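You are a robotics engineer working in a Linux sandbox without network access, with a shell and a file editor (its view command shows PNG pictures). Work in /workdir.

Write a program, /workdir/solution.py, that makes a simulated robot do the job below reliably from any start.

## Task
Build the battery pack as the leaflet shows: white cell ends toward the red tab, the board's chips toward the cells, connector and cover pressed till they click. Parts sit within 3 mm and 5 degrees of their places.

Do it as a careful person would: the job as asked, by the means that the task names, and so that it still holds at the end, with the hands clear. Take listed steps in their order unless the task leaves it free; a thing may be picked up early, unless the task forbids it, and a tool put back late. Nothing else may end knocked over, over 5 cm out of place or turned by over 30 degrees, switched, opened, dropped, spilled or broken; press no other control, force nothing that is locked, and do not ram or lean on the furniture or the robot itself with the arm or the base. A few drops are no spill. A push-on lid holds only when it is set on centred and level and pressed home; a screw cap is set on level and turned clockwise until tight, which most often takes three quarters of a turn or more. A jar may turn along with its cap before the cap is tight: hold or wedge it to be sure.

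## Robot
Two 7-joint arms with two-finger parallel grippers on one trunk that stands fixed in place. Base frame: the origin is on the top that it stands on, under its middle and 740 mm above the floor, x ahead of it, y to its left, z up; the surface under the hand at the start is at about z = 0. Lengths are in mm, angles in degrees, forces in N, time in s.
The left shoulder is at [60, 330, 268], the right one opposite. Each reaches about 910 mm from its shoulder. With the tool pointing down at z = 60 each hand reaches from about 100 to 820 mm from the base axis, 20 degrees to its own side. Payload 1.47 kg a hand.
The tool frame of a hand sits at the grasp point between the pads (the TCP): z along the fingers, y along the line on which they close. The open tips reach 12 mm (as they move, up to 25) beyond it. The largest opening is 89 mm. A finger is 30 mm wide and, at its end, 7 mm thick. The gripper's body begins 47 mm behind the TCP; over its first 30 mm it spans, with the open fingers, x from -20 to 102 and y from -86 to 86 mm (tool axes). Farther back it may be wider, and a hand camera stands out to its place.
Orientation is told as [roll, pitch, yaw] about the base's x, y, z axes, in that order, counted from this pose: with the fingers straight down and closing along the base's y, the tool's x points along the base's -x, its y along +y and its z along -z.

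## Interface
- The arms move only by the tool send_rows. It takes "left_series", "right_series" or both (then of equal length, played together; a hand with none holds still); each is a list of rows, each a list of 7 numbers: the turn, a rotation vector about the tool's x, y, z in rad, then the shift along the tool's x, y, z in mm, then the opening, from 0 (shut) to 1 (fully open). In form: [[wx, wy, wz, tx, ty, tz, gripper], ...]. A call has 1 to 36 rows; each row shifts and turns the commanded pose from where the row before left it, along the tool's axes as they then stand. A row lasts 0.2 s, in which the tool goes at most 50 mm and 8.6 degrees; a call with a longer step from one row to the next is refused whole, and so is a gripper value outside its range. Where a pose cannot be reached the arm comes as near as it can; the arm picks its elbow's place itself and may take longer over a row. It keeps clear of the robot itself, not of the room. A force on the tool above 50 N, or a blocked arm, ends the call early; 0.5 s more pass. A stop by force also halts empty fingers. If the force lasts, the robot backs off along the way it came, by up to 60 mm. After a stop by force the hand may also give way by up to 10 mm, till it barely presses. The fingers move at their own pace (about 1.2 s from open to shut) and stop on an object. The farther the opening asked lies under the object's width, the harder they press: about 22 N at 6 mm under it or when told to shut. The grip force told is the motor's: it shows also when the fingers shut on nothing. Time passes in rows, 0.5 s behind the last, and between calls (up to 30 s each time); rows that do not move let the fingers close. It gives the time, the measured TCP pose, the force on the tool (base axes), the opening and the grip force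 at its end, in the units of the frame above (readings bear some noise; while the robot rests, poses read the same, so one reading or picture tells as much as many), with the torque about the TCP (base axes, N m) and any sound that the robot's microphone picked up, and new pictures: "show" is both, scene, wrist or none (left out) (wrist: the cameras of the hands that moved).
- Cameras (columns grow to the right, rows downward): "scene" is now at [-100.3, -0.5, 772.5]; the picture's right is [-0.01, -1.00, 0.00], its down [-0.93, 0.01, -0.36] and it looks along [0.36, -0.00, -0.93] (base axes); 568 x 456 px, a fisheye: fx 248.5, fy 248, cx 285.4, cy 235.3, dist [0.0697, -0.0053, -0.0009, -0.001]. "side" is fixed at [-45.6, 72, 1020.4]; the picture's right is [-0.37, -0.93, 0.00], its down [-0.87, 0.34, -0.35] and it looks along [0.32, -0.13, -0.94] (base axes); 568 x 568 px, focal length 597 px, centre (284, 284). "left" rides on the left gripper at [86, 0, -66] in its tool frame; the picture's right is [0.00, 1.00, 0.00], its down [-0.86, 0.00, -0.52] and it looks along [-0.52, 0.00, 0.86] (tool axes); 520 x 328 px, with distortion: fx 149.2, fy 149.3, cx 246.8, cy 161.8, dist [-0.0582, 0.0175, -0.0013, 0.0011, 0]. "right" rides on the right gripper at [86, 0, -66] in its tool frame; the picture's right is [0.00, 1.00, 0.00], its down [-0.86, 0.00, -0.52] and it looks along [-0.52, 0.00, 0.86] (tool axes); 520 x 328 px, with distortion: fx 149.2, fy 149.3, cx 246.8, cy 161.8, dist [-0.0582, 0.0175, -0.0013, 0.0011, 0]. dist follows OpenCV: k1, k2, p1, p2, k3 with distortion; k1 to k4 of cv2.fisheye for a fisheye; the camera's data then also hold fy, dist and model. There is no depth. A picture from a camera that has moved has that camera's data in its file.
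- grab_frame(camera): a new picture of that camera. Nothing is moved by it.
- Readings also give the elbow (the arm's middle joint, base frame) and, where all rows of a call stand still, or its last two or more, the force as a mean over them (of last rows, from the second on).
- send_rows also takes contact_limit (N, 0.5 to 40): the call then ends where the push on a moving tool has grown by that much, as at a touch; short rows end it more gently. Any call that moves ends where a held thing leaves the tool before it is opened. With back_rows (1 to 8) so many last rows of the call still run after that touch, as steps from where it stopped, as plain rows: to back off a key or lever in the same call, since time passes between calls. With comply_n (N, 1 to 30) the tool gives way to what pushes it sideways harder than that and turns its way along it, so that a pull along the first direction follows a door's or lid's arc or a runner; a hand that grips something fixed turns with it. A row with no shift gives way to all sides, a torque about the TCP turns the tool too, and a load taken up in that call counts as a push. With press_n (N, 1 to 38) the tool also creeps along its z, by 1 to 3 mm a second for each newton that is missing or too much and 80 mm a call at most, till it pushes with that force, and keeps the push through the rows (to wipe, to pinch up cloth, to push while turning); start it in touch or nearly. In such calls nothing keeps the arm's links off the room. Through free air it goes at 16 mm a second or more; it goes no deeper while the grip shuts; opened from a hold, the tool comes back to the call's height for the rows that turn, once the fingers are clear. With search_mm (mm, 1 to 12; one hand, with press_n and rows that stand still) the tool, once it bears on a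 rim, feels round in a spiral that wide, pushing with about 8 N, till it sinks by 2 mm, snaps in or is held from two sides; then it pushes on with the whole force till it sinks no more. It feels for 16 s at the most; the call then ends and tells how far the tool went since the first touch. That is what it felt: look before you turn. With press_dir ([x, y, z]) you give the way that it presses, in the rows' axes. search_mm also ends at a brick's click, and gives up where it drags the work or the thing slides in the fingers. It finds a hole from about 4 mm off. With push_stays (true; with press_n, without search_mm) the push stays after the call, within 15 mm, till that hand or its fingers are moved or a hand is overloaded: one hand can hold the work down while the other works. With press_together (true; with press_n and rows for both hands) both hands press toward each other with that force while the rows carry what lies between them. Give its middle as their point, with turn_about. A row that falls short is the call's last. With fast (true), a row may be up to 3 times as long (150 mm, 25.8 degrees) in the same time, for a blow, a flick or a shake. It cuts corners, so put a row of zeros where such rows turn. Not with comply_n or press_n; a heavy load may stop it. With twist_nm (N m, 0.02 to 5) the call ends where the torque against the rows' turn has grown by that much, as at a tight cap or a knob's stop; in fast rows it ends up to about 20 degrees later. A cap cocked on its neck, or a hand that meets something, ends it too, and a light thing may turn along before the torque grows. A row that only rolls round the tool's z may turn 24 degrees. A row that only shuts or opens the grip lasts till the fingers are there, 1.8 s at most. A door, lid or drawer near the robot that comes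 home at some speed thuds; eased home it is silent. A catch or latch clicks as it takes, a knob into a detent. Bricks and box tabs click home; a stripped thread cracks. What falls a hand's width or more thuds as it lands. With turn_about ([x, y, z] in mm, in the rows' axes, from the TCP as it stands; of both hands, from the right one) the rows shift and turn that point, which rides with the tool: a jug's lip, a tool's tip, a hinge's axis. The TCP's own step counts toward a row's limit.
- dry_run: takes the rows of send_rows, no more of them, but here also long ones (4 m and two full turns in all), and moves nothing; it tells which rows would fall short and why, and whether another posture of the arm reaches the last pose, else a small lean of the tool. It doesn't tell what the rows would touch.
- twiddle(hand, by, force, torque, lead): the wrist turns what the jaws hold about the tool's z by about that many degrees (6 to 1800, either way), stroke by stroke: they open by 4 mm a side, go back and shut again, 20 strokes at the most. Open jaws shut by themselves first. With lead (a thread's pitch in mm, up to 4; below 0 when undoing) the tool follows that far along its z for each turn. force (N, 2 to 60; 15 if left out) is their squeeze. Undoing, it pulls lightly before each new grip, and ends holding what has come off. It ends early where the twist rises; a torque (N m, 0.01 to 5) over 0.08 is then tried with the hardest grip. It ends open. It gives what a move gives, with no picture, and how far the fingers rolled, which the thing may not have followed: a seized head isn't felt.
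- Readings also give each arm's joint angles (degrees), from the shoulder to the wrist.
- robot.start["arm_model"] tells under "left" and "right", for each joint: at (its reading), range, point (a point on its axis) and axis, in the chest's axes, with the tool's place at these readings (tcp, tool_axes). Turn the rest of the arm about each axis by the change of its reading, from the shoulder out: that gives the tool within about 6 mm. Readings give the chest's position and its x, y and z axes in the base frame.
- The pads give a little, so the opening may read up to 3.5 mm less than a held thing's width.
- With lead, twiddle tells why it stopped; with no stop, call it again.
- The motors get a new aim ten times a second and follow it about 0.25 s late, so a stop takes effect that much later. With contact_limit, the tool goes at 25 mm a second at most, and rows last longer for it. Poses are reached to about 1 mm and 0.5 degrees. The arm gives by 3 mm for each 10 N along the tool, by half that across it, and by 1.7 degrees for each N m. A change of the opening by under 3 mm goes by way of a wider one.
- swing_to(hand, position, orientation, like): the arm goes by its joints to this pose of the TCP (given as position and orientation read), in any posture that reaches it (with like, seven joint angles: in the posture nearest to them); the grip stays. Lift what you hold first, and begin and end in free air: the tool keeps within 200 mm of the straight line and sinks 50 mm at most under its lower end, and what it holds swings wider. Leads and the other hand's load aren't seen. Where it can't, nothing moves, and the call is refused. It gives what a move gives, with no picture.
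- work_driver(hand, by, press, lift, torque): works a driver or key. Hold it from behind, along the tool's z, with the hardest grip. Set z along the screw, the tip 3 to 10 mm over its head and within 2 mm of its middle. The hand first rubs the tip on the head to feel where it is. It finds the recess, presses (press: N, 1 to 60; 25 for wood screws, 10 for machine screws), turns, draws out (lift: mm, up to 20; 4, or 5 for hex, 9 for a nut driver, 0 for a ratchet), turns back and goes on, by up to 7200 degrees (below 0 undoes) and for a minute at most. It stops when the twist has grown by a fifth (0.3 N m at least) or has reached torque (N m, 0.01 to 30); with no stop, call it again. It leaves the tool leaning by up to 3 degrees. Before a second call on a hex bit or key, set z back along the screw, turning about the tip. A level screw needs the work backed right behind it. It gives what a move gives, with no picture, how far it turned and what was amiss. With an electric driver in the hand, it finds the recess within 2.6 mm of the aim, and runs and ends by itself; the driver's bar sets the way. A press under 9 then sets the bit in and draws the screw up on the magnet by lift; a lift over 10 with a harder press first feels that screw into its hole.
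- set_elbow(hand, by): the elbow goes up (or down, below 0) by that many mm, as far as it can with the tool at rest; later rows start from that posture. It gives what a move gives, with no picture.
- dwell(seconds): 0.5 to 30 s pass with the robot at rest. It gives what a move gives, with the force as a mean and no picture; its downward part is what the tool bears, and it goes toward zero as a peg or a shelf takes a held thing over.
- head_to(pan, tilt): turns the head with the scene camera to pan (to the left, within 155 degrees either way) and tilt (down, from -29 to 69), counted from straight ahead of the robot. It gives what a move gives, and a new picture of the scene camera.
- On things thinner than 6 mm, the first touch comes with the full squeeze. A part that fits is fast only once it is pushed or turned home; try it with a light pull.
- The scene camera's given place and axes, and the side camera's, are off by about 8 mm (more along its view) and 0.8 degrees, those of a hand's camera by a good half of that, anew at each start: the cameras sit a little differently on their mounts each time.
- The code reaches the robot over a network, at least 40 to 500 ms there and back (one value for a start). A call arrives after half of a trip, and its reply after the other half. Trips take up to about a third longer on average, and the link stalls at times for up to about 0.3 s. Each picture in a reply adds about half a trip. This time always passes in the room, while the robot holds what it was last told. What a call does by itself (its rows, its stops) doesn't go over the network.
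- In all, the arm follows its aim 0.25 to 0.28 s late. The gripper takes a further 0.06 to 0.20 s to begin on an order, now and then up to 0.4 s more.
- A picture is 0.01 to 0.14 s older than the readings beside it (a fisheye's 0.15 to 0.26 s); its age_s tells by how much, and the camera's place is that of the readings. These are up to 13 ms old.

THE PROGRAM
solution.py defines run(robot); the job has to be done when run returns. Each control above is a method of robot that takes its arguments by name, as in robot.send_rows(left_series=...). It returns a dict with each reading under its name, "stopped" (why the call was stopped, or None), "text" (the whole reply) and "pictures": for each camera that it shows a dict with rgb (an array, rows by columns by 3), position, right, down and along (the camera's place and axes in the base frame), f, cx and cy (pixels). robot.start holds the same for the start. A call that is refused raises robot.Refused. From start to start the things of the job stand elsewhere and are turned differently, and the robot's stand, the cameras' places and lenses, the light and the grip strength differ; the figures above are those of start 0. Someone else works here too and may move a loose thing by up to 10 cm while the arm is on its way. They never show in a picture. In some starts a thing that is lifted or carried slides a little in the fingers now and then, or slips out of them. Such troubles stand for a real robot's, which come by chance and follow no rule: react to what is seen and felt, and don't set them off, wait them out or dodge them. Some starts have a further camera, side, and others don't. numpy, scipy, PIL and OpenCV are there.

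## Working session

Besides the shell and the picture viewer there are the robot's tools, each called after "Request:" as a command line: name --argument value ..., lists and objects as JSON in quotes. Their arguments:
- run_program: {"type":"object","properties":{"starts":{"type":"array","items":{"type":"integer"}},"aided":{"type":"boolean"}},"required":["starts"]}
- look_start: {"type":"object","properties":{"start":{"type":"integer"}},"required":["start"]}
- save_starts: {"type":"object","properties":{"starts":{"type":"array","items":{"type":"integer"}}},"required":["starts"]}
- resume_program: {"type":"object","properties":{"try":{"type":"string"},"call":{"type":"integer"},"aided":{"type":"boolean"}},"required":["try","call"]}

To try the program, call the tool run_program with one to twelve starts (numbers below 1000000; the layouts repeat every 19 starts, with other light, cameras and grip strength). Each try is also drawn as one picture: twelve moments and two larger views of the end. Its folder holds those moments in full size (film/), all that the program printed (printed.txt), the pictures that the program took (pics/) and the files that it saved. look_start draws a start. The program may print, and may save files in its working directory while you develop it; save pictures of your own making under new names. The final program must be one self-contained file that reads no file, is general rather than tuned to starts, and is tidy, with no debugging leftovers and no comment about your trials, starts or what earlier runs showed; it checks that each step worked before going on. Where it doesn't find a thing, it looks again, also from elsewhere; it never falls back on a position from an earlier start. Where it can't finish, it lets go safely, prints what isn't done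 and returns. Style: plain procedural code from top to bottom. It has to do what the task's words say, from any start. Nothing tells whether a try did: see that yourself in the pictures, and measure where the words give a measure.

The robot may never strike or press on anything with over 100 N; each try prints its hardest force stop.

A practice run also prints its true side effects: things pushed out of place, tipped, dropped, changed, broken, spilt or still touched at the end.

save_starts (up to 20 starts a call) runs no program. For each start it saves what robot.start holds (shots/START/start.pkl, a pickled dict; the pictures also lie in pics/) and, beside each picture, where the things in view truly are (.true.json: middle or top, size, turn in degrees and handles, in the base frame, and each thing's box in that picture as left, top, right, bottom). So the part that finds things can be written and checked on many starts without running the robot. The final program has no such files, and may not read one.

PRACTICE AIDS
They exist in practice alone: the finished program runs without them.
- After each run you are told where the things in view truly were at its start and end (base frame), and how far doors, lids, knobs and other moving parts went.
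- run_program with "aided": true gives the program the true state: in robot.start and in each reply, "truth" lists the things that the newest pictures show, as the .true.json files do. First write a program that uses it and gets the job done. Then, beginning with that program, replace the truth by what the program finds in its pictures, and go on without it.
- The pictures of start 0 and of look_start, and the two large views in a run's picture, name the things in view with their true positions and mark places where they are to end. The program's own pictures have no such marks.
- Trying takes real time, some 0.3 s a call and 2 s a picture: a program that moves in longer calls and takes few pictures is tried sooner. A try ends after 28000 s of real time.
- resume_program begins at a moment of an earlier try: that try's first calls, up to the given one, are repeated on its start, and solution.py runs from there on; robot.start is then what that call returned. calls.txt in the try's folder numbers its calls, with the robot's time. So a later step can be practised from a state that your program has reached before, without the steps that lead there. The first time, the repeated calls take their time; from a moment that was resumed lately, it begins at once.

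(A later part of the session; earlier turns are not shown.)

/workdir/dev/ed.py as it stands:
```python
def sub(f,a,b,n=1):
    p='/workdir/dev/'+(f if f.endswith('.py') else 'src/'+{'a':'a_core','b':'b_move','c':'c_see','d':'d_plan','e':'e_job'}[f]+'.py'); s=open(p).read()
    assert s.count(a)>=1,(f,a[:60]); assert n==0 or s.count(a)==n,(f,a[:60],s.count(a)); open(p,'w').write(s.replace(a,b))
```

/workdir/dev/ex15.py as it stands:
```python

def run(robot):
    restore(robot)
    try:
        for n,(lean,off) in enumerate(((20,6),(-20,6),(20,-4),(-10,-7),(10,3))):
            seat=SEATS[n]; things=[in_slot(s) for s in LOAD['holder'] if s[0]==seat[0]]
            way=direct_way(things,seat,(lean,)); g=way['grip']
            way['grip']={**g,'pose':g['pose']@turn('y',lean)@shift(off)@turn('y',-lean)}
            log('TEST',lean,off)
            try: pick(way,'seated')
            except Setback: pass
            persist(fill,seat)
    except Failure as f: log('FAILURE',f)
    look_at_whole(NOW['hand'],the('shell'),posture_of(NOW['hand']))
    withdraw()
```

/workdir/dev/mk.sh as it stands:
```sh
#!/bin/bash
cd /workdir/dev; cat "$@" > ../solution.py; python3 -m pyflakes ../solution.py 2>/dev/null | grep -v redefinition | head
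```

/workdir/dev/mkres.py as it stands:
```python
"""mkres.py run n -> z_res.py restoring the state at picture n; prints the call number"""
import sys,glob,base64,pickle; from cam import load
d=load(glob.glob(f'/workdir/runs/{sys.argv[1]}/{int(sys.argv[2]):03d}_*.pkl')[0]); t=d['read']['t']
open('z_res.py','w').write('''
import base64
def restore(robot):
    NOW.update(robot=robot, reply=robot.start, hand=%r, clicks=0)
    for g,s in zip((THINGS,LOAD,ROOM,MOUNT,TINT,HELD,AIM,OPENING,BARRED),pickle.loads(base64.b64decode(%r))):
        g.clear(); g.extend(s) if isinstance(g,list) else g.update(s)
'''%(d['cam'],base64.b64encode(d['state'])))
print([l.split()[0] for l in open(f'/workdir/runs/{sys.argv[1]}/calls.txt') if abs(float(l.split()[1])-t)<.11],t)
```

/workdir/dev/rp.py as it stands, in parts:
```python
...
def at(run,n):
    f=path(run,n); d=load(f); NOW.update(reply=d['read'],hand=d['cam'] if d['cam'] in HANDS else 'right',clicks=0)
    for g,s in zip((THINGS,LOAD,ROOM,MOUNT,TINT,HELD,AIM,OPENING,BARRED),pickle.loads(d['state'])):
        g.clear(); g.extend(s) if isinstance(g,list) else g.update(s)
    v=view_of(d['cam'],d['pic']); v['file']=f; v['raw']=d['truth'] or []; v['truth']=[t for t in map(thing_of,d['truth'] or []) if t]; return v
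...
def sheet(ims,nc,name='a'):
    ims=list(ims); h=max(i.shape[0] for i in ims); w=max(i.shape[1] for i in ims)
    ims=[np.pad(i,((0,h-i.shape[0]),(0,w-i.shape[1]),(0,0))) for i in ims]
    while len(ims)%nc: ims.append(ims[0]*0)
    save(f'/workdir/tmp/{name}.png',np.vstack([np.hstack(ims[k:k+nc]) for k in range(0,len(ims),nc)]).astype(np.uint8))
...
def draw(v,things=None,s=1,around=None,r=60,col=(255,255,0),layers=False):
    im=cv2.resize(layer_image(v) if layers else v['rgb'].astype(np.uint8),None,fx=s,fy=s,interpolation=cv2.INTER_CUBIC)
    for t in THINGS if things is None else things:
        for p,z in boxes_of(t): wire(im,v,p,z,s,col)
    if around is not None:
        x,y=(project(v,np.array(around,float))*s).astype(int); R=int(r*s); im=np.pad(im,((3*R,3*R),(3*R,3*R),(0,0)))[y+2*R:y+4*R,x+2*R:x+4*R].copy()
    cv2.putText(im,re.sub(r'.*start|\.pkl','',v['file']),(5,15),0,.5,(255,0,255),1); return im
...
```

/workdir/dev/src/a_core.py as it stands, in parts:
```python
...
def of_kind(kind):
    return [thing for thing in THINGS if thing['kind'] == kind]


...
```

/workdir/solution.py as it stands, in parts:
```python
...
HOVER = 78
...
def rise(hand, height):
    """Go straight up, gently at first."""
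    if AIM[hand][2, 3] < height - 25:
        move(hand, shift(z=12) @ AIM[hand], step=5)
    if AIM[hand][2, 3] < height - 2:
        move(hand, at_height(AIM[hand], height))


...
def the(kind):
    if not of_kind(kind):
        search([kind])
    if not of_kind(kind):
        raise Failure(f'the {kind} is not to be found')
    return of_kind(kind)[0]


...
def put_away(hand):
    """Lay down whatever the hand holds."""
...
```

```bash
cd /workdir/dev; export OMP_NUM_THREADS=1; python3 mkres.py 041_start236 29; ./mk.sh src/*.py z_dev.py z_res.py ex15.py
```

```text
['58'] 118.1
```

Request:
resume_program --try "041_start236" --call 58

```text
start 236: the program crashed; ended at 809 s after 495 calls; force stops 0; side effects: none; picture: runs/043_start236/film.png
truly, at the start (base frame, mm): battery shell middle [318.0, -9.0, 6.0], turned -86.0 degrees; battery cell middle [202.0, 217.0, 9.0], turned 79.0 degrees; battery cell middle [398.0, 392.0, 9.0], turned -96.0 degrees; battery cell middle [440.0, 209.0, 9.0], turned -106.0 degrees; battery cell middle [111.0, 72.0, 9.0], turned -38.0 degrees; battery cell middle [503.0, 349.0, 9.0], turned -35.0 degrees; battery cell middle [201.0, -75.0, 9.0], turned -5.0 degrees; contact plate middle [332.0, -237.0, 13.0], turned -109.0 degrees; contact plate middle [319.0, -274.0, 13.0], turned -109.0 degrees; contact plate middle [306.0, -312.0, 13.0], turned -109.0 degrees; contact plate middle [293.0, -350.0, 13.0], turned -109.0 degrees; protection board middle [374.0, -314.0, 13.0], turned -109.0 degrees; connector block middle [208.0, -242.0, 8.0], turned -60.0 degrees; battery cover middle [418.0, 9.0, 10.0], turned -86.0 degrees; slotted plate holder middle [336.0, -301.0, 5.0], turned -109.0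 degrees; leaflet middle [570.0, -61.0, 133.0], turned -91.0 degrees
truly, at the end (base frame, mm): battery shell middle [321.0, -8.0, 6.0], turned -87.0 degrees; battery cell middle [202.0, 217.0, 9.0], turned 79.0 degrees; battery cell middle [398.0, 392.0, 9.0], turned -96.0 degrees; battery cell middle [440.0, 209.0, 9.0], turned -106.0 degrees; battery cell middle [111.0, 72.0, 9.0], turned -38.0 degrees; battery cell middle [503.0, 349.0, 9.0], turned -35.0 degrees; battery cell middle [201.0, -75.0, 9.0], turned -5.0 degrees; contact plate middle [306.0, 37.0, 12.0], turned -86.0 degrees; contact plate middle [300.0, 110.0, 12.0], turned 94.0 degrees; contact plate middle [310.0, -37.0, 12.0], turned 93.0 degrees; contact plate middle [259.0, -363.0, 9.0], turned -130.0 degrees; protection board middle [384.0, -301.0, 13.0], turned -130.0 degrees; connector block middle [208.0, -242.0, 8.0], turned -60.0 degrees; battery cover middle [418.0, 9.0, 10.0], turned -86.0 degrees; slotted plate holder middle [354.0, -275.0, 5.0], turned -130.0 degrees; leaflet middle [570.0, -61.0, 133.0], turned -91.0 degrees
Traceback (most recent call last):
  File "solution.py", line 1906, in run
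    way=direct_way(things,seat,(lean,)); g=way['grip']
                                           ~~~^^^^^^^^
KeyError: 'grip'
```

```bash
cd /workdir/dev; grep "TEST\|SETBACK\|lift_off\|shove\|set_down\|STOP\|meeting\|DONE\|pick\|press\|inspect\|strays\|retrieve\|FAIL" /workdir/runs/043_start236/log.txt | cut -c1-130 | head -150
```

```text
 118.7 TEST 20 6
 118.7 pick plate left cost 10.3 grip 6.7 (319.0 -274.2 13.0|-19.1) [ 91.3  39.6 -24.2  95.4  -1.8  35.8  56.1]
 148.0 press 6 N -> z 51.3 F [0.0, 1.9, 7.2] M [-0.04, -0.08, -0.02]
 152.2 press 6 N -> z 51.1 F [-0.7, 1.9, 6.8] M [-0.05, -0.03, -0.02]
 156.7 press 6 N -> z 51.2 F [-0.8, 0.6, 7.0] M [0.0, -0.06, -0.05]
 161.2 press 6 N -> z 50.2 F [-0.9, -0.1, 7.3] M [-0.03, -0.04, -0.01]
 165.7 press 6 N -> z 50.4 F [0.8, 0.7, 4.1] M [-0.01, -0.05, -0.01]
 170.2 press 6 N -> z 50.3 F [-1.0, 0.0, 6.0] M [-0.01, -0.06, -0.01]
 174.7 press 6 N -> z 50.2 F [-1.1, 1.1, 7.3] M [-0.04, -0.02, -0.04]
 179.1 press 6 N -> z 49.8 F [-0.9, 0.1, 7.8] M [-0.04, -0.02, -0.03]
 183.8 press 6 N -> z 49.8 F [0.2, 0.6, 3.0] M [-0.03, -0.06, -0.06]
 188.2 press 6 N -> z 50.0 F [-0.5, 0.6, 6.8] M [-0.01, -0.03, 0.01]
 192.7 press 6 N -> z 49.5 F [1.6, 0.1, 4.4] M [-0.0, -0.1, 0.03]
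 197.3 press 6 N -> z 49.7 F [0.7, 1.1, 6.4] M [-0.04, -0.1, -0.01]
 201.7 press 6 N -> z 49.6 F [-0.6, 1.6, 5.9] M [-0.03, -0.04, -0.03]
 206.0 press 6 N -> z 49.8 F [-0.4, 0.8, 6.7] M [-0.04, -0.01, -0.05]
 210.9 press 6 N -> z 46.8 F [1.8, -1.4, 2.6] M [0.08, -0.05, 0.01]
 210.9 SETBACK the plate does not go into its seat #3
 225.4 press 6 N -> z 50.0 F [-0.3, 0.8, 3.1] M [-0.0, -0.07, -0.04]
 229.8 press 6 N -> z 50.3 F [-0.3, 1.9, 7.2] M [-0.03, -0.03, -0.04]
 234.1 press 6 N -> z 50.0 F [-1.5, 0.5, 6.8] M [-0.05, -0.02, -0.05]
 238.5 press 6 N -> z 49.9 F [-0.8, 1.5, 6.7] M [-0.07, -0.06, -0.04]
 243.0 press 6 N -> z 50.1 F [0.2, 1.5, 7.6] M [-0.02, -0.09, -0.04]
 247.4 press 6 N -> z 50.2 F [-0.3, 0.4, 7.3] M [-0.03, 0.04, -0.03]
 251.7 press 6 N -> z 49.8 F [-1.5, 1.5, 6.6] M [-0.01, -0.05, -0.0]
 256.4 press 6 N -> z 50.1 F [-0.2, 1.0, 6.6] M [-0.01, -0.06, -0.02]
 260.9 press 6 N -> z 49.7 F [-0.6, 0.5, 6.2] M [-0.05, -0.07, -0.02]
 265.2 press 6 N -> z 50.0 F [-0.2, -0.2, 6.8] M [0.01, -0.06, 0.02]
 269.8 press 6 N -> z 49.7 F [0.5, 2.0, 6.3] M [-0.04, -0.06, -0.02]
 274.3 press 6 N -> z 50.0 F [-0.4, 0.6, 5.7] M [-0.01, 0.1, 0.02]
 278.8 press 6 N -> z 49.4 F [-1.8, -0.3, 9.9] M [0.03, -0.08, 0.03]
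 283.0 press 6 N -> z 49.9 F [-0.8, -0.8, 6.7] M [0.01, -0.06, -0.02]
 287.8 press 6 N -> z 47.0 F [0.6, 0.0, 6.1] M [-0.06, 0.12, -0.03]
 287.8 SETBACK the plate does not go into its seat #5
 302.2 press 6 N -> z 49.7 F [-0.6, 0.5, 6.9] M [-0.0, -0.07, -0.03]
 306.6 press 6 N -> z 49.9 F [-0.2, 1.0, 6.3] M [-0.05, -0.07, -0.03]
 311.1 press 6 N -> z 49.6 F [-1.3, 1.3, 6.4] M [-0.01, -0.07, -0.01]
 315.6 press 6 N -> z 49.7 F [-0.8, 0.8, 6.8] M [-0.03, -0.05, -0.05]
 320.0 press 6 N -> z 49.8 F [-1.0, 0.2, 6.4] M [-0.02, -0.07, -0.02]
 324.3 press 6 N -> z 49.7 F [-0.5, -0.3, 7.5] M [0.02, -0.04, -0.01]
 328.9 press 6 N -> z 49.7 F [0.8, 1.8, 3.5] M [0.01, -0.06, -0.02]
 333.4 press 6 N -> z 49.6 F [-1.9, -0.2, 6.6] M [-0.01, -0.08, -0.01]
 337.9 press 6 N -> z 49.4 F [-1.3, 1.2, 5.6] M [-0.05, -0.03, -0.03]
 342.5 press 6 N -> z 49.5 F [-0.9, 0.8, 7.4] M [-0.04, -0.02, -0.01]
 347.8 press 6 N -> z 40.6 F [0.1, 2.4, 5.9] M [-0.07, 0.11, 0.02]
 356.4 press 5 N -> z 45.0 F [-0.8, -1.1, 4.9] M [-0.01, 0.04, 0.01]
 357.8 press_home plate -0.4 True 1
 358.6 fill DONE 1 plate
 358.6 TEST -20 6
 358.6 pick plate left cost 8.7 grip 6.7 (305.9 -312.4 13.0|-18.8) [  77.2   43.3   -4.7   84.   -19.5   42.9 -111.5]
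 369.9 SETBACK the plate is not where it was last seen #8
 374.3 retrieve plate (306.6 -312.5 13.0|-18.9)
 374.3 pick plate left cost 1.5 grip 0.0 (306.6 -312.5 13.0|-18.9) [69.  54.2  0.  60.3 -0.  65.5 50.1]
 379.5 SETBACK the holder is not where it was last seen #10
 386.0 strays #11 (365.6 -355.7 1.5|36.0) (429.4 -236.3 1.5|-96.0) (357.3 -186.9 1.5|-12.0)
 389.3 inspect plate (365.6 -355.7 1.5|36.0) -> []
 404.4 SETBACK the plate is not where it was last seen #12
 407.3 lift_off plate (365.6 -355.7 1.5|36.0) False
 410.0 inspect plate (429.4 -236.3 1.5|-96.0) -> []
 421.6 SETBACK the plate is not where it was last seen #13
 423.8 lift_off plate (429.4 -236.3 1.5|-96.0) False
 430.5 strays #14 (277.3 -304.3 1.5|-108.0) (361.7 -353.7 1.5|36.0) (355.6 -184.9 1.5|-24.0)
 434.5 inspect plate (277.3 -304.3 1.5|-108.0) -> []
 445.8   STOP stopped in row 1 (right hand): the held thing left the tool; the commanded pose is now the measured one
 446.9 SETBACK the plate is not where it was last seen #15
 449.1 lift_off plate (277.3 -304.3 1.5|-108.0) False
 452.0 inspect plate (361.7 -353.7 1.5|36.0) -> []
 466.4   STOP stopped in row 1 (left hand): the held thing left the tool; the commanded pose is now the measured one
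 467.8 SETBACK the plate is not where it was last seen #16
 470.1 lift_off plate (361.7 -353.7 1.5|36.0) False
 480.4 SETBACK the plate is not where it was last seen #16
 482.6 lift_off plate (310.8 -300.2 13.0|-18.9) False
 487.8 SETBACK the fingers did not get down to the plate #16
 490.0 lift_off plate (302.4 -324.8 13.0|-18.9) False
 490.0 pick plate left cost 1.5 grip 0.0 (306.6 -312.5 13.0|-18.9) [69.  54.2  0.  60.3 -0.  65.5 50.1]
 502.7 SETBACK the plate lies otherwise than it seemed #18
 504.6 strays #19 
 507.3 strays #20 (316.4 -300.5 5.5|-36.0)
 523.6 set_down (259.4 -220.8 27.8|-126.1)
 531.1 lift_off plate (318.8 -297.2 5.5|-36.0) True
 531.1 retrieve plate (260.0 -219.6 15.4|-36.1)
 537.5 strays #21 (251.9 -227.8 1.5|-36.0)
 541.4 inspect plate (251.9 -227.8 1.5|-36.0) -> [('plate', '(256.4 -223.6 9.0|-32.5)', None)]
 541.4 pick plate right cost 0.0 grip 0.0 (358.1 -234.7 13.0|-32.9) [  17.7  -13.9   -0.   159.8   -0.    34.1 -129.4]
 562.9 press 6 N -> z 36.5 F [-0.8, -2.1, 5.7] M [0.09, 0.04, 0.01]
 570.1 press 5 N -> z 44.9 F [-2.0, 0.9, 5.1] M [0.02, 0.07, 0.03]
 571.5 press_home plate -0.5 True 1
 572.3 fill DONE 2 plate
 572.3 TEST 20 -4
 572.3 pick plate left cost 9.6 grip 6.7 (294.7 -335.0 13.0|-32.3) [ 75.3  44.3  -1.8  83.  -19.1  39.2  55.3]
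 587.0 SETBACK the plate is not where it was last seen #25
 589.9 retrieve plate (294.3 -334.9 13.0|-32.3)
 589.9 pick plate left cost 2.4 grip 0.0 (294.3 -334.9 13.0|-32.3) [70.6 60.3  0.  49.5 -0.  70.2 38.2]
 593.4 SETBACK the holder is not where it was last seen #27
 600.5 strays #28 (347.8 -362.4 1.5|24.0) (434.3 -247.1 1.5|-60.0) (376.6 -195.7 1.5|-36.0)
 605.1 inspect plate (347.8 -362.4 1.5|24.0) -> []
 621.6 SETBACK the plate is not where it was last seen #29
 623.8 lift_off plate (347.8 -362.4 1.5|24.0) False
 626.2 inspect plate (434.3 -247.1 1.5|-60.0) -> []
 637.3 SETBACK the plate is not where it was last seen #30
 639.5 lift_off plate (434.3 -247.1 1.5|-60.0) False
 646.0 strays #31 (275.3 -310.2 1.5|-48.0) (347.4 -359.6 1.5|24.0) (357.6 -197.0 1.5|48.0)
 650.4 inspect plate (275.3 -310.2 1.5|-48.0) -> []
 665.4 SETBACK the plate is not where it was last seen #32
 667.6 lift_off plate (275.3 -310.2 1.5|-48.0) False
 674.0 inspect plate (347.4 -359.6 1.5|24.0) -> []
 687.1 SETBACK the plate is not where it was last seen #33
 690.0 lift_off plate (347.4 -359.6 1.5|24.0) False
 700.4 SETBACK the plate is not where it was last seen #33
 702.6 lift_off plate (301.2 -323.9 13.0|-32.3) False
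 710.5 SETBACK the plate is not where it was last seen #33
 712.7 lift_off plate (287.3 -345.9 13.0|-32.3) False
 712.7 pick plate left cost 2.4 grip 0.0 (294.3 -334.9 13.0|-32.3) [70.6 60.3  0.  49.5 -0.  70.2 38.2]
 724.2 SETBACK the plate lies otherwise than it seemed #35
 726.4 strays #36 
 729.1 strays #37 (296.9 -304.0 5.5|-36.0)
 745.0 set_down (259.4 -360.8 27.8|-126.1)
 752.6 lift_off plate (299.3 -300.7 5.5|-36.0) True
 752.6 retrieve plate (261.0 -360.1 15.9|-36.2)
 758.8 strays #38 (254.0 -364.1 1.5|-36.0)
 763.4 inspect plate (254.0 -364.1 1.5|-36.0) -> [('plate', '(258.3 -363.5 9.0|-39.7)', None)]
 763.4 pick plate left cost 1.0 grip 0.0 (256.4 -223.6 9.0|-32.5) [70.5 32.2 -0.  98.2  0.  49.6 37.9]
 790.2 press 6 N -> z 44.0 F [0.0, 0.4, 5.5] M [-0.03, -0.12, 0.0]
 794.8 press 6 N -> z 44.0 F [-0.7, 0.4, 5.4] M [-0.0, -0.13, 0.03]
 799.9 press 6 N -> z 36.4 F [0.3, 2.2, 4.6] M [-0.02, -0.02, 0.02]
 807.1 press 5 N -> z 45.1 F [-1.1, 0.4, 4.1] M [-0.03, -0.0, 0.01]
 808.5 press_home plate -0.3 True -1
 809.3 fill DONE 3 plate
```

```bash
cd /workdir/dev; export OMP_NUM_THREADS=1; awk '($1>358 && $1<387) || ($1>572 && $1<601)' /workdir/runs/043_start236/log.txt | grep -v "fit.*\(cover\|cell\|conn\|shell\)" | cut -c1-170; cat > t21.py <<'E'
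from rp import *
ims=[]
for n in (8,9,10,11,25,26,27,28):
    v=at('043_start236',n); ims.append(draw(v,of_kind('holder'),s=2,around=(330,-300,5),r=95,col=(255,255,0)))
sheet(ims,4)
E
python3 t21.py
```

```text
 358.6 fill DONE 1 plate
 358.6 TEST -20 6
 358.6 pick plate left cost 8.7 grip 6.7 (305.9 -312.4 13.0|-18.8) [  77.2   43.3   -4.7   84.   -19.5   42.9 -111.5]
 363.4     fit #8 holder (336.7 -301.7 2.0|-108.9) d (-0.0 0.7 0.0|-0.1) [100] 144
 363.4 reach_down plate (306.6 -312.5 13.0|-18.9)
 367.4 lower z 36.3 of 35.9 False
 369.9 SETBACK the plate is not where it was last seen #8
 374.3 retrieve plate (306.6 -312.5 13.0|-18.9)
 374.3 pick plate left cost 1.5 grip 0.0 (306.6 -312.5 13.0|-18.9) [69.  54.2  0.  60.3 -0.  65.5 50.1]
 379.5     fit #10 holder (340.4 -299.8 2.0|-118.5) d (-2.9 2.9 0.0|-9.6) [45] 1
 379.5     fit #10 holder (340.4 -299.8 2.0|-118.5) d (-2.9 2.9 0.0|-9.6) [45] 1
 379.5 SETBACK the holder is not where it was last seen #10
 386.0 strays #11 (365.6 -355.7 1.5|36.0) (429.4 -236.3 1.5|-96.0) (357.3 -186.9 1.5|-12.0)
 572.3 fill DONE 2 plate
 572.3 TEST 20 -4
 572.3 pick plate left cost 9.6 grip 6.7 (294.7 -335.0 13.0|-32.3) [ 75.3  44.3  -1.8  83.  -19.1  39.2  55.3]
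 581.0     fit #25 holder (347.5 -297.6 2.0|-122.3) d (0.2 -0.4 0.0|-0.1) [100] 131
 581.0 reach_down plate (294.3 -334.9 13.0|-32.3)
 584.6 lower z 37.1 of 37.2 False
 587.0 SETBACK the plate is not where it was last seen #25
 589.9 retrieve plate (294.3 -334.9 13.0|-32.3)
 589.9 pick plate left cost 2.4 grip 0.0 (294.3 -334.9 13.0|-32.3) [70.6 60.3  0.  49.5 -0.  70.2 38.2]
 593.4     fit #27 holder (341.8 -293.3 2.0|-130.3) d (-0.6 -7.1 0.0|-7.9) [54] 1
 593.4     fit #27 holder (341.8 -293.3 2.0|-130.3) d (-0.6 -7.1 0.0|-7.9) [54] 1
 593.4 SETBACK the holder is not where it was last seen #27
 600.5 strays #28 (347.8 -362.4 1.5|24.0) (434.3 -247.1 1.5|-60.0) (376.6 -195.7 1.5|-36.0)
```

View /workdir/tmp/a.png

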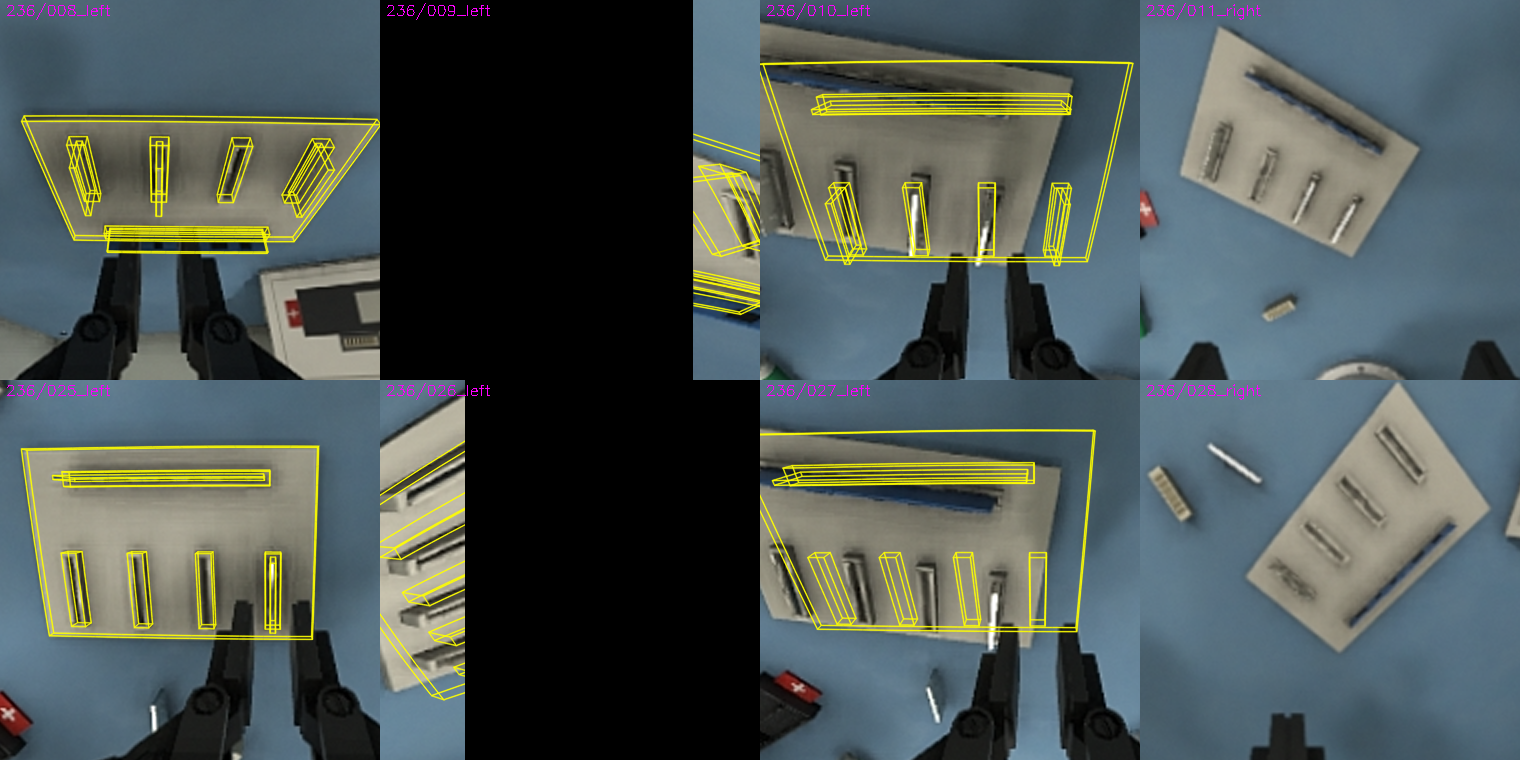

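```bash
cd /workdir/dev; export OMP_NUM_THREADS=1; python3 - <<'E'
from ed import sub
sub('e','''                return put_away(way['hand']) if kind == 'plate' else None
            rise(way['hand'], HOVER)
''','''                return put_away(way['hand']) if kind == 'plate' else None
            rise(way['hand'], HOVER)
            the(way['thing']['fixture'])
''')
E
./mk.sh src/*.py; python3 lint.py; rm -rf ../tmp/src_1300; cp -r src ../tmp/src_1300; cp ../solution.py ../tmp/final_1300.py; wc -l ../solution.py; grep -n "open(\|pickle\|truth\|log(\|print(" ../solution.py; awk 'length>120' ../solution.py | wc -l
```

```text
1823 ../solution.py
597:    red, green, blue = np.moveaxis(np.log(cv2.GaussianBlur(view['rgb'], (0, 0), 0.6) + 8), -1, 0)
823:    light = np.log(view['rgb'].mean(-1) + 8)
881:    red, green, blue = np.moveaxis(np.log(cv2.GaussianBlur(view['rgb'], (0, 0), 0.7) + 8), -1, 0)
893:    light = np.log(sample(view, view['rgb'].mean(-1), line).mean(1) + 8)
1819:        print(f'Stopped: {failure}. Not built in:', ', '.join(seat[0] for seat in SEATS if not is_filled(seat)))
1823:        print(f'The hands are not put away: {failure}.')
0
```

Request:
run_program --starts '[246,247,248,249,250,251,252,253,254,255]' --aided false

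```text
start 246: the program ran to its end; ended at 778 s after 484 calls; force stops 0; side effects: none; picture: runs/044_start246/film.png
truly, at the start (base frame, mm): battery shell middle [301.0, -157.0, 6.0], turned -86.0 degrees; battery cell middle [79.0, 101.0, 9.0], turned -128.0 degrees; battery cell middle [308.0, 312.0, 9.0], turned 156.0 degrees; battery cell middle [436.0, 148.0, 9.0], turned 101.0 degrees; battery cell middle [212.0, 166.0, 9.0], turned -108.0 degrees; battery cell middle [78.0, -60.0, 9.0], turned -55.0 degrees; battery cell middle [183.0, -175.0, 9.0], turned -54.0 degrees; contact plate middle [307.0, -341.0, 13.0], turned -83.0 degrees; contact plate middle [312.0, -380.0, 13.0], turned -83.0 degrees; contact plate middle [317.0, -420.0, 13.0], turned -83.0 degrees; contact plate middle [322.0, -460.0, 13.0], turned -83.0 degrees; protection board middle [379.0, -392.0, 13.0], turned -83.0 degrees; connector block middle [213.0, -310.0, 8.0], turned 59.0 degrees; battery cover middle [408.0, -85.0, 10.0], turned -91.0 degrees; leaflet middle [558.0, -149.0, 133.0], turned -89.0 degrees; slotted plate holder middle [339.0, -397.0, 5.0], turned -83.0 degrees
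truly, at the end (base frame, mm): battery shell middle [303.0, -156.0, 6.0], turned -87.0 degrees; battery cell middle [305.0, -222.0, 12.0], turned -87.0 degrees; battery cell middle [278.0, -150.0, 12.0], turned -87.0 degrees; battery cell middle [296.0, -74.0, 12.0], turned -87.0 degrees; battery cell middle [274.0, -75.0, 12.0], turned -87.0 degrees; battery cell middle [282.0, -223.0, 12.0], turned -87.0 degrees; battery cell middle [300.0, -148.0, 12.0], turned -86.0 degrees; contact plate middle [296.0, -259.0, 12.0], turned -86.0 degrees; contact plate middle [291.0, -185.0, 12.0], turned -86.0 degrees; contact plate middle [288.0, -112.0, 12.0], turned -86.0 degrees; contact plate middle [283.0, -38.0, 12.0], turned 94.0 degrees; protection board middle [313.0, -147.0, 12.0], turned -87.0 degrees; connector block middle [334.0, -206.0, 11.0], turned -87.0 degrees; battery cover middle [292.0, -148.0, 16.0], turned -87.0 degrees

start 247: the program ran to its end; ended at 693 s after 468 calls; force stops 0; side effects: none; picture: runs/044_start247/film.png
truly, at the start (base frame, mm): battery shell middle [148.0, -143.0, 6.0], turned 6.0 degrees; battery cell middle [495.0, 131.0, 9.0], turned 122.0 degrees; battery cell middle [368.0, -108.0, 9.0], turned -176.0 degrees; battery cell middle [173.0, 16.0, 9.0], turned 141.0 degrees; battery cell middle [254.0, 53.0, 9.0], turned 57.0 degrees; battery cell middle [320.0, -15.0, 9.0], turned 100.0 degrees; battery cell middle [539.0, 158.0, 9.0], turned 167.0 degrees; contact plate middle [346.0, -333.0, 13.0], turned -97.0 degrees; contact plate middle [341.0, -373.0, 13.0], turned -97.0 degrees; contact plate middle [336.0, -413.0, 13.0], turned -97.0 degrees; contact plate middle [331.0,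 -452.0, 13.0], turned -97.0 degrees; protection board middle [403.0, -401.0, 13.0], turned -97.0 degrees; connector block middle [381.0, -246.0, 8.0], turned 38.0 degrees; battery cover middle [465.0, -108.0, 10.0], turned -90.0 degrees; leaflet middle [610.0, -89.0, 133.0], turned -91.0 degrees; slotted plate holder middle [364.0, -396.0, 5.0], turned -97.0 degrees
truly, at the end (base frame, mm): battery shell middle [216.0, -156.0, 6.0], turned -39.0 degrees; battery cell middle [251.0, -217.0, 12.0], turned -39.0 degrees; battery cell middle [136.0, -123.0, 12.0], turned -39.0 degrees; battery cell middle [194.0, -171.0, 12.0], turned -39.0 degrees; battery cell middle [208.0, -153.0, 12.0], turned -39.0 degrees; battery cell middle [152.0, -106.0, 12.0], turned -39.0 degrees; battery cell middle [266.0, -199.0, 12.0], turned -39.0 degrees; contact plate middle [230.0, -184.0, 12.0], turned -39.0 degrees; contact plate middle [173.0, -137.0, 12.0], turned -39.0 degrees; contact plate middle [287.0, -231.0, 12.0], turned -39.0 degrees; contact plate middle [116.0, -91.0, 12.0], turned -39.0 degrees; protection board middle [216.0, -143.0, 12.0], turned -39.0 degrees; connector block middle [273.0, -168.0, 11.0], turned 141.0 degrees; battery cover middle [202.0, -160.0, 16.0], turned -39.0 degrees

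start 248: the program ran to its end; ended at 938 s after 692 calls; force stops 0; side effects: none; picture: runs/044_start248/film.png
truly, at the start (base frame, mm): battery shell middle [304.0, -126.0, 6.0], turned -99.0 degrees; battery cell middle [112.0, 15.0, 9.0], turned -136.0 degrees; battery cell middle [196.0, 256.0, 9.0], turned 138.0 degrees; battery cell middle [402.0, 320.0, 9.0], turned 152.0 degrees; battery cell middle [161.0, 142.0, 9.0], turned -149.0 degrees; battery cell middle [436.0, 32.0, 9.0], turned 170.0 degrees; battery cell middle [468.0, 118.0, 9.0], turned 101.0 degrees; contact plate middle [360.0, -307.0, 13.0], turned -95.0 degrees; contact plate middle [356.0, -347.0, 13.0], turned -95.0 degrees; contact plate middle [353.0, -387.0, 13.0], turned -95.0 degrees; contact plate middle [350.0, -427.0, 13.0], turned -95.0 degrees; protection board middle [419.0, -372.0, 13.0], turned -95.0 degrees; connector block middle [232.0, -399.0, 8.0], turned -148.0 degrees; battery cover middle [431.0, -138.0, 10.0], turned -93.0 degrees; ribbed cell holder middle [341.0, 159.0, 4.0], turned -92.0 degrees; slotted plate holder middle [380.0, -369.0, 5.0], turned -95.0 degrees
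truly, at the end (base frame, mm): battery shell middle [307.0, -131.0, 6.0], turned -99.0 degrees; battery cell middle [285.0, -119.0, 12.0], turned -99.0 degrees; battery cell middle [274.0, -192.0, 12.0], turned -99.0 degrees; battery cell middle [296.0, -45.0, 12.0], turned -99.0 degrees; battery cell middle [318.0, -49.0, 12.0], turned -99.0 degrees; battery cell middle [307.0, -122.0, 12.0], turned -99.0 degrees; battery cell middle [295.0, -195.0, 12.0], turned -99.0 degrees; contact plate middle [301.0, -84.0, 12.0], turned -99.0 degrees; contact plate middle [279.0, -230.0, 12.0], turned -99.0 degrees; contact plate middle [290.0, -157.0, 12.0], turned 81.0 degrees; contact plate middle [312.0, -11.0, 12.0], turned 81.0 degrees; protection board middle [319.0, -124.0, 12.0], turned -99.0 degrees; connector block middle [327.0, -186.0, 11.0], turned 82.0 degrees; battery cover middle [297.0, -120.0, 16.0], turned -99.0 degrees

start 249: the program ran to its end; ended at 726 s after 446 calls; force stops 0; side effects: none; picture: runs/044_start249/film.png
truly, at the start (base frame, mm): battery shell middle [372.0, -119.0, 6.0], turned -96.0 degrees; battery cell middle [221.0, -78.0, 9.0], turned 46.0 degrees; battery cell middle [250.0, 43.0, 9.0], turned -56.0 degrees; battery cell middle [190.0, 220.0, 9.0], turned 45.0 degrees; battery cell middle [488.0, 161.0, 9.0], turned 4.0 degrees; battery cell middle [480.0, 290.0, 9.0], turned 172.0 degrees; battery cell middle [294.0, 341.0, 9.0], turned -32.0 degrees; contact plate middle [373.0, -343.0, 13.0], turned -124.0 degrees; contact plate middle [351.0, -376.0, 13.0], turned -124.0 degrees; contact plate middle [329.0, -410.0, 13.0], turned -124.0 degrees; contact plate middle [306.0, -443.0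, 13.0], turned -124.0 degrees; protection board middle [394.0, -429.0, 13.0], turned -124.0 degrees; connector block middle [276.0, -199.0, 8.0], turned -123.0 degrees; battery cover middle [472.0, -98.0, 10.0], turned -92.0 degrees; ribbed cell holder middle [370.0, 152.0, 4.0], turned -90.0 degrees; leaflet middle [622.0, -126.0, 133.0], turned -88.0 degrees
truly, at the end (base frame, mm): battery shell middle [372.0, -120.0, 6.0], turned -96.0 degrees; battery cell middle [349.0, -108.0, 12.0], turned -96.0 degrees; battery cell middle [355.0, -35.0, 12.0], turned -96.0 degrees; battery cell middle [379.0, -37.0, 12.0], turned -96.0 degrees; battery cell middle [370.0, -111.0, 12.0], turned -96.0 degrees; battery cell middle [363.0, -185.0, 12.0], turned -96.0 degrees; battery cell middle [341.0, -182.0, 12.0], turned -96.0 degrees; contact plate middle [371.0, 0.0, 12.0], turned -96.0 degrees; contact plate middle [363.0, -73.0, 12.0], turned -96.0 degrees; contact plate middle [356.0, -146.0, 12.0], turned -96.0 degrees; contact plate middle [348.0, -220.0, 12.0], turned -96.0 degrees; protection board middle [383.0, -112.0, 12.0], turned -96.0 degrees; connector block middle [394.0, -174.0, 11.0], turned -96.0 degrees; battery cover middle [362.0, -110.0, 16.0], turned -96.0 degrees

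start 250: the program ran to its end; ended at 639 s after 404 calls; force stops 0; side effects: none; picture: runs/044_start250/film.png
truly, at the start (base frame, mm): battery shell middle [373.0, 4.0, 6.0], turned -94.0 degrees; battery cell middle [376.0, 186.0, 9.0], turned 174.0 degrees; battery cell middle [238.0, 154.0, 9.0], turned -108.0 degrees; battery cell middle [634.0, 347.0, 9.0], turned 134.0 degrees; battery cell middle [400.0, 433.0, 9.0], turned 55.0 degrees; battery cell middle [295.0, 37.0, 9.0], turned 83.0 degrees; battery cell middle [528.0, 318.0, 9.0], turned -172.0 degrees; contact plate middle [287.0, -195.0, 13.0], turned -108.0 degrees; contact plate middle [275.0, -233.0, 13.0], turned -108.0 degrees; contact plate middle [262.0, -271.0, 13.0], turned -108.0 degrees; contact plate middle [250.0, -309.0, 13.0], turned -108.0 degrees; protection board middle [330.0, -272.0, 13.0], turned -108.0 degrees; connector block middle [539.0, -230.0, 8.0], turned -50.0 degrees; battery cover middle [470.0, 42.0, 10.0], turned -92.0 degrees; leaflet middle [618.0, 30.0, 133.0], turned -91.0 degrees; slotted plate holder middle [292.0, -260.0, 5.0], turned -108.0 degrees
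truly, at the end (base frame, mm): battery shell middle [377.0, 2.0, 6.0], turned -94.0 degrees; battery cell middle [358.0, 86.0, 12.0], turned -94.0 degrees; battery cell middle [348.0, -61.0, 12.0], turned -94.0 degrees; battery cell middle [375.0, 11.0, 12.0], turned -93.0 degrees; battery cell middle [380.0, 84.0, 12.0], turned -94.0 degrees; battery cell middle [370.0, -63.0, 12.0], turned -94.0 degrees; battery cell middle [353.0, 12.0, 12.0], turned -94.0 degrees; contact plate middle [372.0, 122.0, 12.0], turned -94.0 degrees; contact plate middle [362.0, -25.0, 12.0], turned 86.0 degrees; contact plate middle [367.0, 48.0, 12.0], turned -94.0 degrees; contact plate middle [356.0, -99.0, 12.0], turned 86.0 degrees; protection board middle [388.0, 10.0, 12.0], turned -94.0 degrees; connector block middle [401.0, -51.0, 11.0], turned -94.0 degrees; battery cover middle [366.0, 11.0, 16.0], turned -94.0 degrees

start 251: the program ran to its end; ended at 707 s after 410 calls; force stops 0; side effects: none; picture: runs/044_start251/film.png
truly, at the start (base frame, mm): battery shell middle [352.0, 16.0, 6.0], turned -95.0 degrees; battery cell middle [154.0, 198.0, 9.0], turned -122.0 degrees; battery cell middle [229.0, 140.0, 9.0], turned 91.0 degrees; battery cell middle [503.0, 311.0, 9.0], turned -170.0 degrees; battery cell middle [486.0, 163.0, 9.0], turned -138.0 degrees; battery cell middle [254.0, 22.0, 9.0], turned 8.0 degrees; battery cell middle [418.0, 207.0, 13.0], turned -90.0 degrees; contact plate middle [257.0, -245.0, 13.0], turned -97.0 degrees; contact plate middle [252.0, -285.0, 13.0], turned -97.0 degrees; contact plate middle [247.0, -325.0, 13.0], turned -97.0 degrees; contact plate middle [242.0, -364.0, 13.0], turned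 -97.0 degrees; protection board middle [314.0, -313.0, 13.0], turned -97.0 degrees; connector block middle [189.0, -94.0, 8.0], turned 109.0 degrees; battery cover middle [472.0, -11.0, 10.0], turned -93.0 degrees; ribbed cell holder middle [370.0, 252.0, 4.0], turned -90.0 degrees; slotted plate holder middle [274.0, -308.0, 5.0], turned -97.0 degrees
truly, at the end (base frame, mm): battery shell middle [353.0, 19.0, 6.0], turned -95.0 degrees; battery cell middle [346.0, -46.0, 12.0], turned -95.0 degrees; battery cell middle [337.0, 104.0, 12.0], turned -95.0 degrees; battery cell middle [330.0, 30.0, 12.0], turned -95.0 degrees; battery cell middle [324.0, -43.0, 12.0], turned -95.0 degrees; battery cell middle [352.0, 28.0, 12.0], turned -95.0 degrees; battery cell middle [359.0, 102.0, 12.0], turned -95.0 degrees; contact plate middle [351.0, 139.0, 12.0], turned 85.0 degrees; contact plate middle [345.0, 65.0, 12.0], turned -95.0 degrees; contact plate middle [337.0, -8.0, 12.0], turned -95.0 degrees; contact plate middle [331.0, -81.0, 12.0], turned -95.0 degrees; protection board middle [365.0, 27.0, 12.0], turned -95.0 degrees; connector block middle [377.0, -35.0, 11.0], turned 85.0 degrees; battery cover middle [343.0, 29.0, 16.0], turned -95.0 degrees

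start 252: the program ran to its end; ended at 716 s after 465 calls; force stops 0; side effects: none; picture: runs/044_start252/film.png
truly, at the start (base frame, mm): battery shell middle [265.0, -27.0, 6.0], turned -93.0 degrees; battery cell middle [166.0, 116.0, 9.0], turned -50.0 degrees; battery cell middle [384.0, 279.0, 9.0], turned -34.0 degrees; battery cell middle [309.0, 347.0, 12.0], turned 51.0 degrees; battery cell middle [164.0, 0.0, 9.0], turned 61.0 degrees; battery cell middle [76.0, 182.0, 9.0], turned 75.0 degrees; battery cell middle [15.0, 159.0, 9.0], turned 81.0 degrees; contact plate middle [248.0, -239.0, 13.0], turned -88.0 degrees; contact plate middle [249.0, -279.0, 13.0], turned -88.0 degrees; contact plate middle [251.0, -319.0, 13.0], turned -88.0 degrees; contact plate middle [252.0, -359.0, 13.0], turned -88.0 degrees; protection board middle [315.0, -297.0, 13.0], turned -88.0 degrees; connector block middle [18.0, -118.0, 8.0], turned -145.0 degrees; battery cover middle [356.0, -18.0, 10.0], turned -89.0 degrees; leaflet middle [516.0, -32.0, 133.0], turned -88.0 degrees; slotted plate holder middle [275.0, -298.0, 5.0], turned -88.0 degrees
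truly, at the end (base frame, mm): battery shell middle [266.0, -28.0, 6.0], turned -93.0 degrees; battery cell middle [265.0, -19.0, 12.0], turned -93.0 degrees; battery cell middle [246.0, 55.0, 12.0], turned -92.0 degrees; battery cell middle [242.0, -19.0, 12.0], turned -92.0 degrees; battery cell middle [268.0, 54.0, 12.0], turned -93.0 degrees; battery cell middle [261.0, -93.0, 12.0], turned -93.0 degrees; battery cell middle [239.0, -92.0, 12.0], turned -93.0 degrees; contact plate middle [258.0, 92.0, 12.0], turned 88.0 degrees; contact plate middle [255.0, 18.0, 12.0], turned 88.0 degrees; contact plate middle [252.0, -55.0, 12.0], turned 87.0 degrees; contact plate middle [249.0, -129.0, 12.0], turned 87.0 degrees; protection board middle [277.0, -20.0, 12.0], turned -93.0 degrees; connector block middle [292.0, -80.0, 11.0], turned -93.0 degrees; battery cover middle [255.0, -19.0, 16.0], turned -93.0 degrees

start 253: the program ran to its end; ended at 630 s after 444 calls; force stops 0; side effects: none; picture: runs/044_start253/film.png
truly, at the start (base frame, mm): battery shell middle [351.0, -24.0, 6.0], turned -87.0 degrees; battery cell middle [368.0, 413.0, 9.0], turned -58.0 degrees; battery cell middle [254.0, -71.0, 9.0], turned -81.0 degrees; battery cell middle [218.0, 123.0, 9.0], turned 96.0 degrees; battery cell middle [431.0, 225.0, 12.0], turned 135.0 degrees; battery cell middle [285.0, 333.0, 12.0], turned -29.0 degrees; battery cell middle [135.0, 197.0, 9.0], turned -134.0 degrees; contact plate middle [329.0, -224.0, 13.0], turned -87.0 degrees; contact plate middle [332.0, -264.0, 13.0], turned -87.0 degrees; contact plate middle [334.0, -304.0, 13.0], turned -87.0 degrees; contact plate middle [337.0, -344.0, 13.0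], turned -87.0 degrees; protection board middle [398.0, -280.0, 13.0], turned -87.0 degrees; connector block middle [164.0, -173.0, 8.0], turned 142.0 degrees; battery cover middle [440.0, -52.0, 10.0], turned -89.0 degrees; slotted plate holder middle [358.0, -282.0, 5.0], turned -87.0 degrees; leaflet middle [617.0, 15.0, 133.0], turned -88.0 degrees
truly, at the end (base frame, mm): battery shell middle [325.0, -17.0, 6.0], turned -86.0 degrees; battery cell middle [301.0, -11.0, 12.0], turned -86.0 degrees; battery cell middle [294.0, 64.0, 12.0], turned -86.0 degrees; battery cell middle [317.0, 65.0, 12.0], turned -85.0 degrees; battery cell middle [322.0, -9.0, 12.0], turned -86.0 degrees; battery cell middle [328.0, -82.0, 12.0], turned -86.0 degrees; battery cell middle [306.0, -84.0, 12.0], turned -86.0 degrees; contact plate middle [302.0, 101.0, 12.0], turned -86.0 degrees; contact plate middle [308.0, 27.0, 12.0], turned -85.0 degrees; contact plate middle [315.0, -47.0, 12.0], turned 94.0 degrees; contact plate middle [320.0, -120.0, 12.0], turned -85.0 degrees; protection board middle [335.0, -7.0, 12.0], turned -86.0 degrees; connector block middle [357.0, -66.0, 11.0], turned 95.0 degrees; battery cover middle [313.0, -9.0, 16.0], turned -86.0 degrees

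start 254: the program ran to its end; ended at 671 s after 469 calls; force stops 0; side effects: none; picture: runs/044_start254/film.png
truly, at the start (base frame, mm): battery shell middle [201.0, -67.0, 6.0], turned -90.0 degrees; battery cell middle [98.0, -7.0, 9.0], turned 11.0 degrees; battery cell middle [63.0, -165.0, 9.0], turned -36.0 degrees; battery cell middle [315.0, 364.0, 9.0], turned 153.0 degrees; battery cell middle [202.0, 80.0, 9.0], turned -157.0 degrees; battery cell middle [377.0, 201.0, 9.0], turned -28.0 degrees; battery cell middle [7.0, 99.0, 9.0], turned -129.0 degrees; contact plate middle [213.0, -291.0, 13.0], turned -76.0 degrees; contact plate middle [223.0, -330.0, 13.0], turned -76.0 degrees; contact plate middle [232.0, -369.0, 13.0], turned -76.0 degrees; contact plate middle [242.0, -408.0, 13.0], turned -76.0 degrees; protection board middle [291.0, -334.0, 13.0], turned -76.0 degrees; connector block middle [120.0, 78.0, 8.0], turned 156.0 degrees; battery cover middle [298.0, -99.0, 10.0], turned -94.0 degrees; leaflet middle [468.0, -112.0, 133.0], turned -92.0 degrees; ribbed cell holder middle [220.0, 202.0, 4.0], turned -90.0 degrees
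truly, at the end (base frame, mm): battery shell middle [203.0, -67.0, 6.0], turned -90.0 degrees; battery cell middle [201.0, -133.0, 12.0], turned -90.0 degrees; battery cell middle [200.0, -59.0, 12.0], turned -90.0 degrees; battery cell middle [179.0, 15.0, 12.0], turned -90.0 degrees; battery cell middle [178.0, -59.0, 12.0], turned -90.0 degrees; battery cell middle [200.0, 14.0, 12.0], turned -90.0 degrees; battery cell middle [179.0, -133.0, 12.0], turned -90.0 degrees; contact plate middle [189.0, 52.0, 12.0], turned -90.0 degrees; contact plate middle [190.0, -22.0, 12.0], turned 91.0 degrees; contact plate middle [189.0, -96.0, 12.0], turned -90.0 degrees; contact plate middle [191.0, -169.0, 12.0], turned -90.0 degrees; protection board middle [213.0, -59.0, 12.0], turned -90.0 degrees; connector block middle [231.0, -119.0, 11.0], turned -90.0 degrees; battery cover middle [192.0, -59.0, 16.0], turned -90.0 degrees

start 255: the program ran to its end; ended at 668 s after 413 calls; force stops 0; side effects: none; picture: runs/044_start255/film.png
truly, at the start (base frame, mm): battery shell middle [318.0, -9.0, 6.0], turned -86.0 degrees; battery cell middle [202.0, 217.0, 9.0], turned 79.0 degrees; battery cell middle [398.0, 392.0, 9.0], turned -96.0 degrees; battery cell middle [440.0, 209.0, 9.0], turned -106.0 degrees; battery cell middle [111.0, 72.0, 9.0], turned -38.0 degrees; battery cell middle [503.0, 349.0, 9.0], turned -35.0 degrees; battery cell middle [201.0, -75.0, 9.0], turned -5.0 degrees; contact plate middle [332.0, -237.0, 13.0], turned -109.0 degrees; contact plate middle [319.0, -274.0, 13.0], turned -109.0 degrees; contact plate middle [306.0, -312.0, 13.0], turned -109.0 degrees; contact plate middle [293.0, -350.0,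 13.0], turned -109.0 degrees; protection board middle [374.0, -314.0, 13.0], turned -109.0 degrees; connector block middle [208.0, -242.0, 8.0], turned -60.0 degrees; battery cover middle [418.0, 9.0, 10.0], turned -86.0 degrees; slotted plate holder middle [336.0, -301.0, 5.0], turned -109.0 degrees; leaflet middle [570.0, -61.0, 133.0], turned -91.0 degrees
truly, at the end (base frame, mm): battery shell middle [322.0, -10.0, 6.0], turned -86.0 degrees; battery cell middle [313.0, 72.0, 12.0], turned -86.0 degrees; battery cell middle [325.0, -76.0, 12.0], turned -86.0 degrees; battery cell middle [319.0, -2.0, 12.0], turned -86.0 degrees; battery cell middle [303.0, -77.0, 12.0], turned -86.0 degrees; battery cell middle [297.0, -4.0, 12.0], turned -85.0 degrees; battery cell middle [292.0, 70.0, 12.0], turned -86.0 degrees; contact plate middle [300.0, 107.0, 12.0], turned 95.0 degrees; contact plate middle [305.0, 34.0, 12.0], turned 94.0 degrees; contact plate middle [311.0, -40.0, 12.0], turned 94.0 degrees; contact plate middle [316.0, -114.0, 12.0], turned 94.0 degrees; protection board middle [332.0, -1.0, 12.0], turned -86.0 degrees; connector block middle [354.0, -60.0, 11.0], turned -86.0 degrees; battery cover middle [310.0, -3.0, 16.0], turned 94.0 degrees
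```

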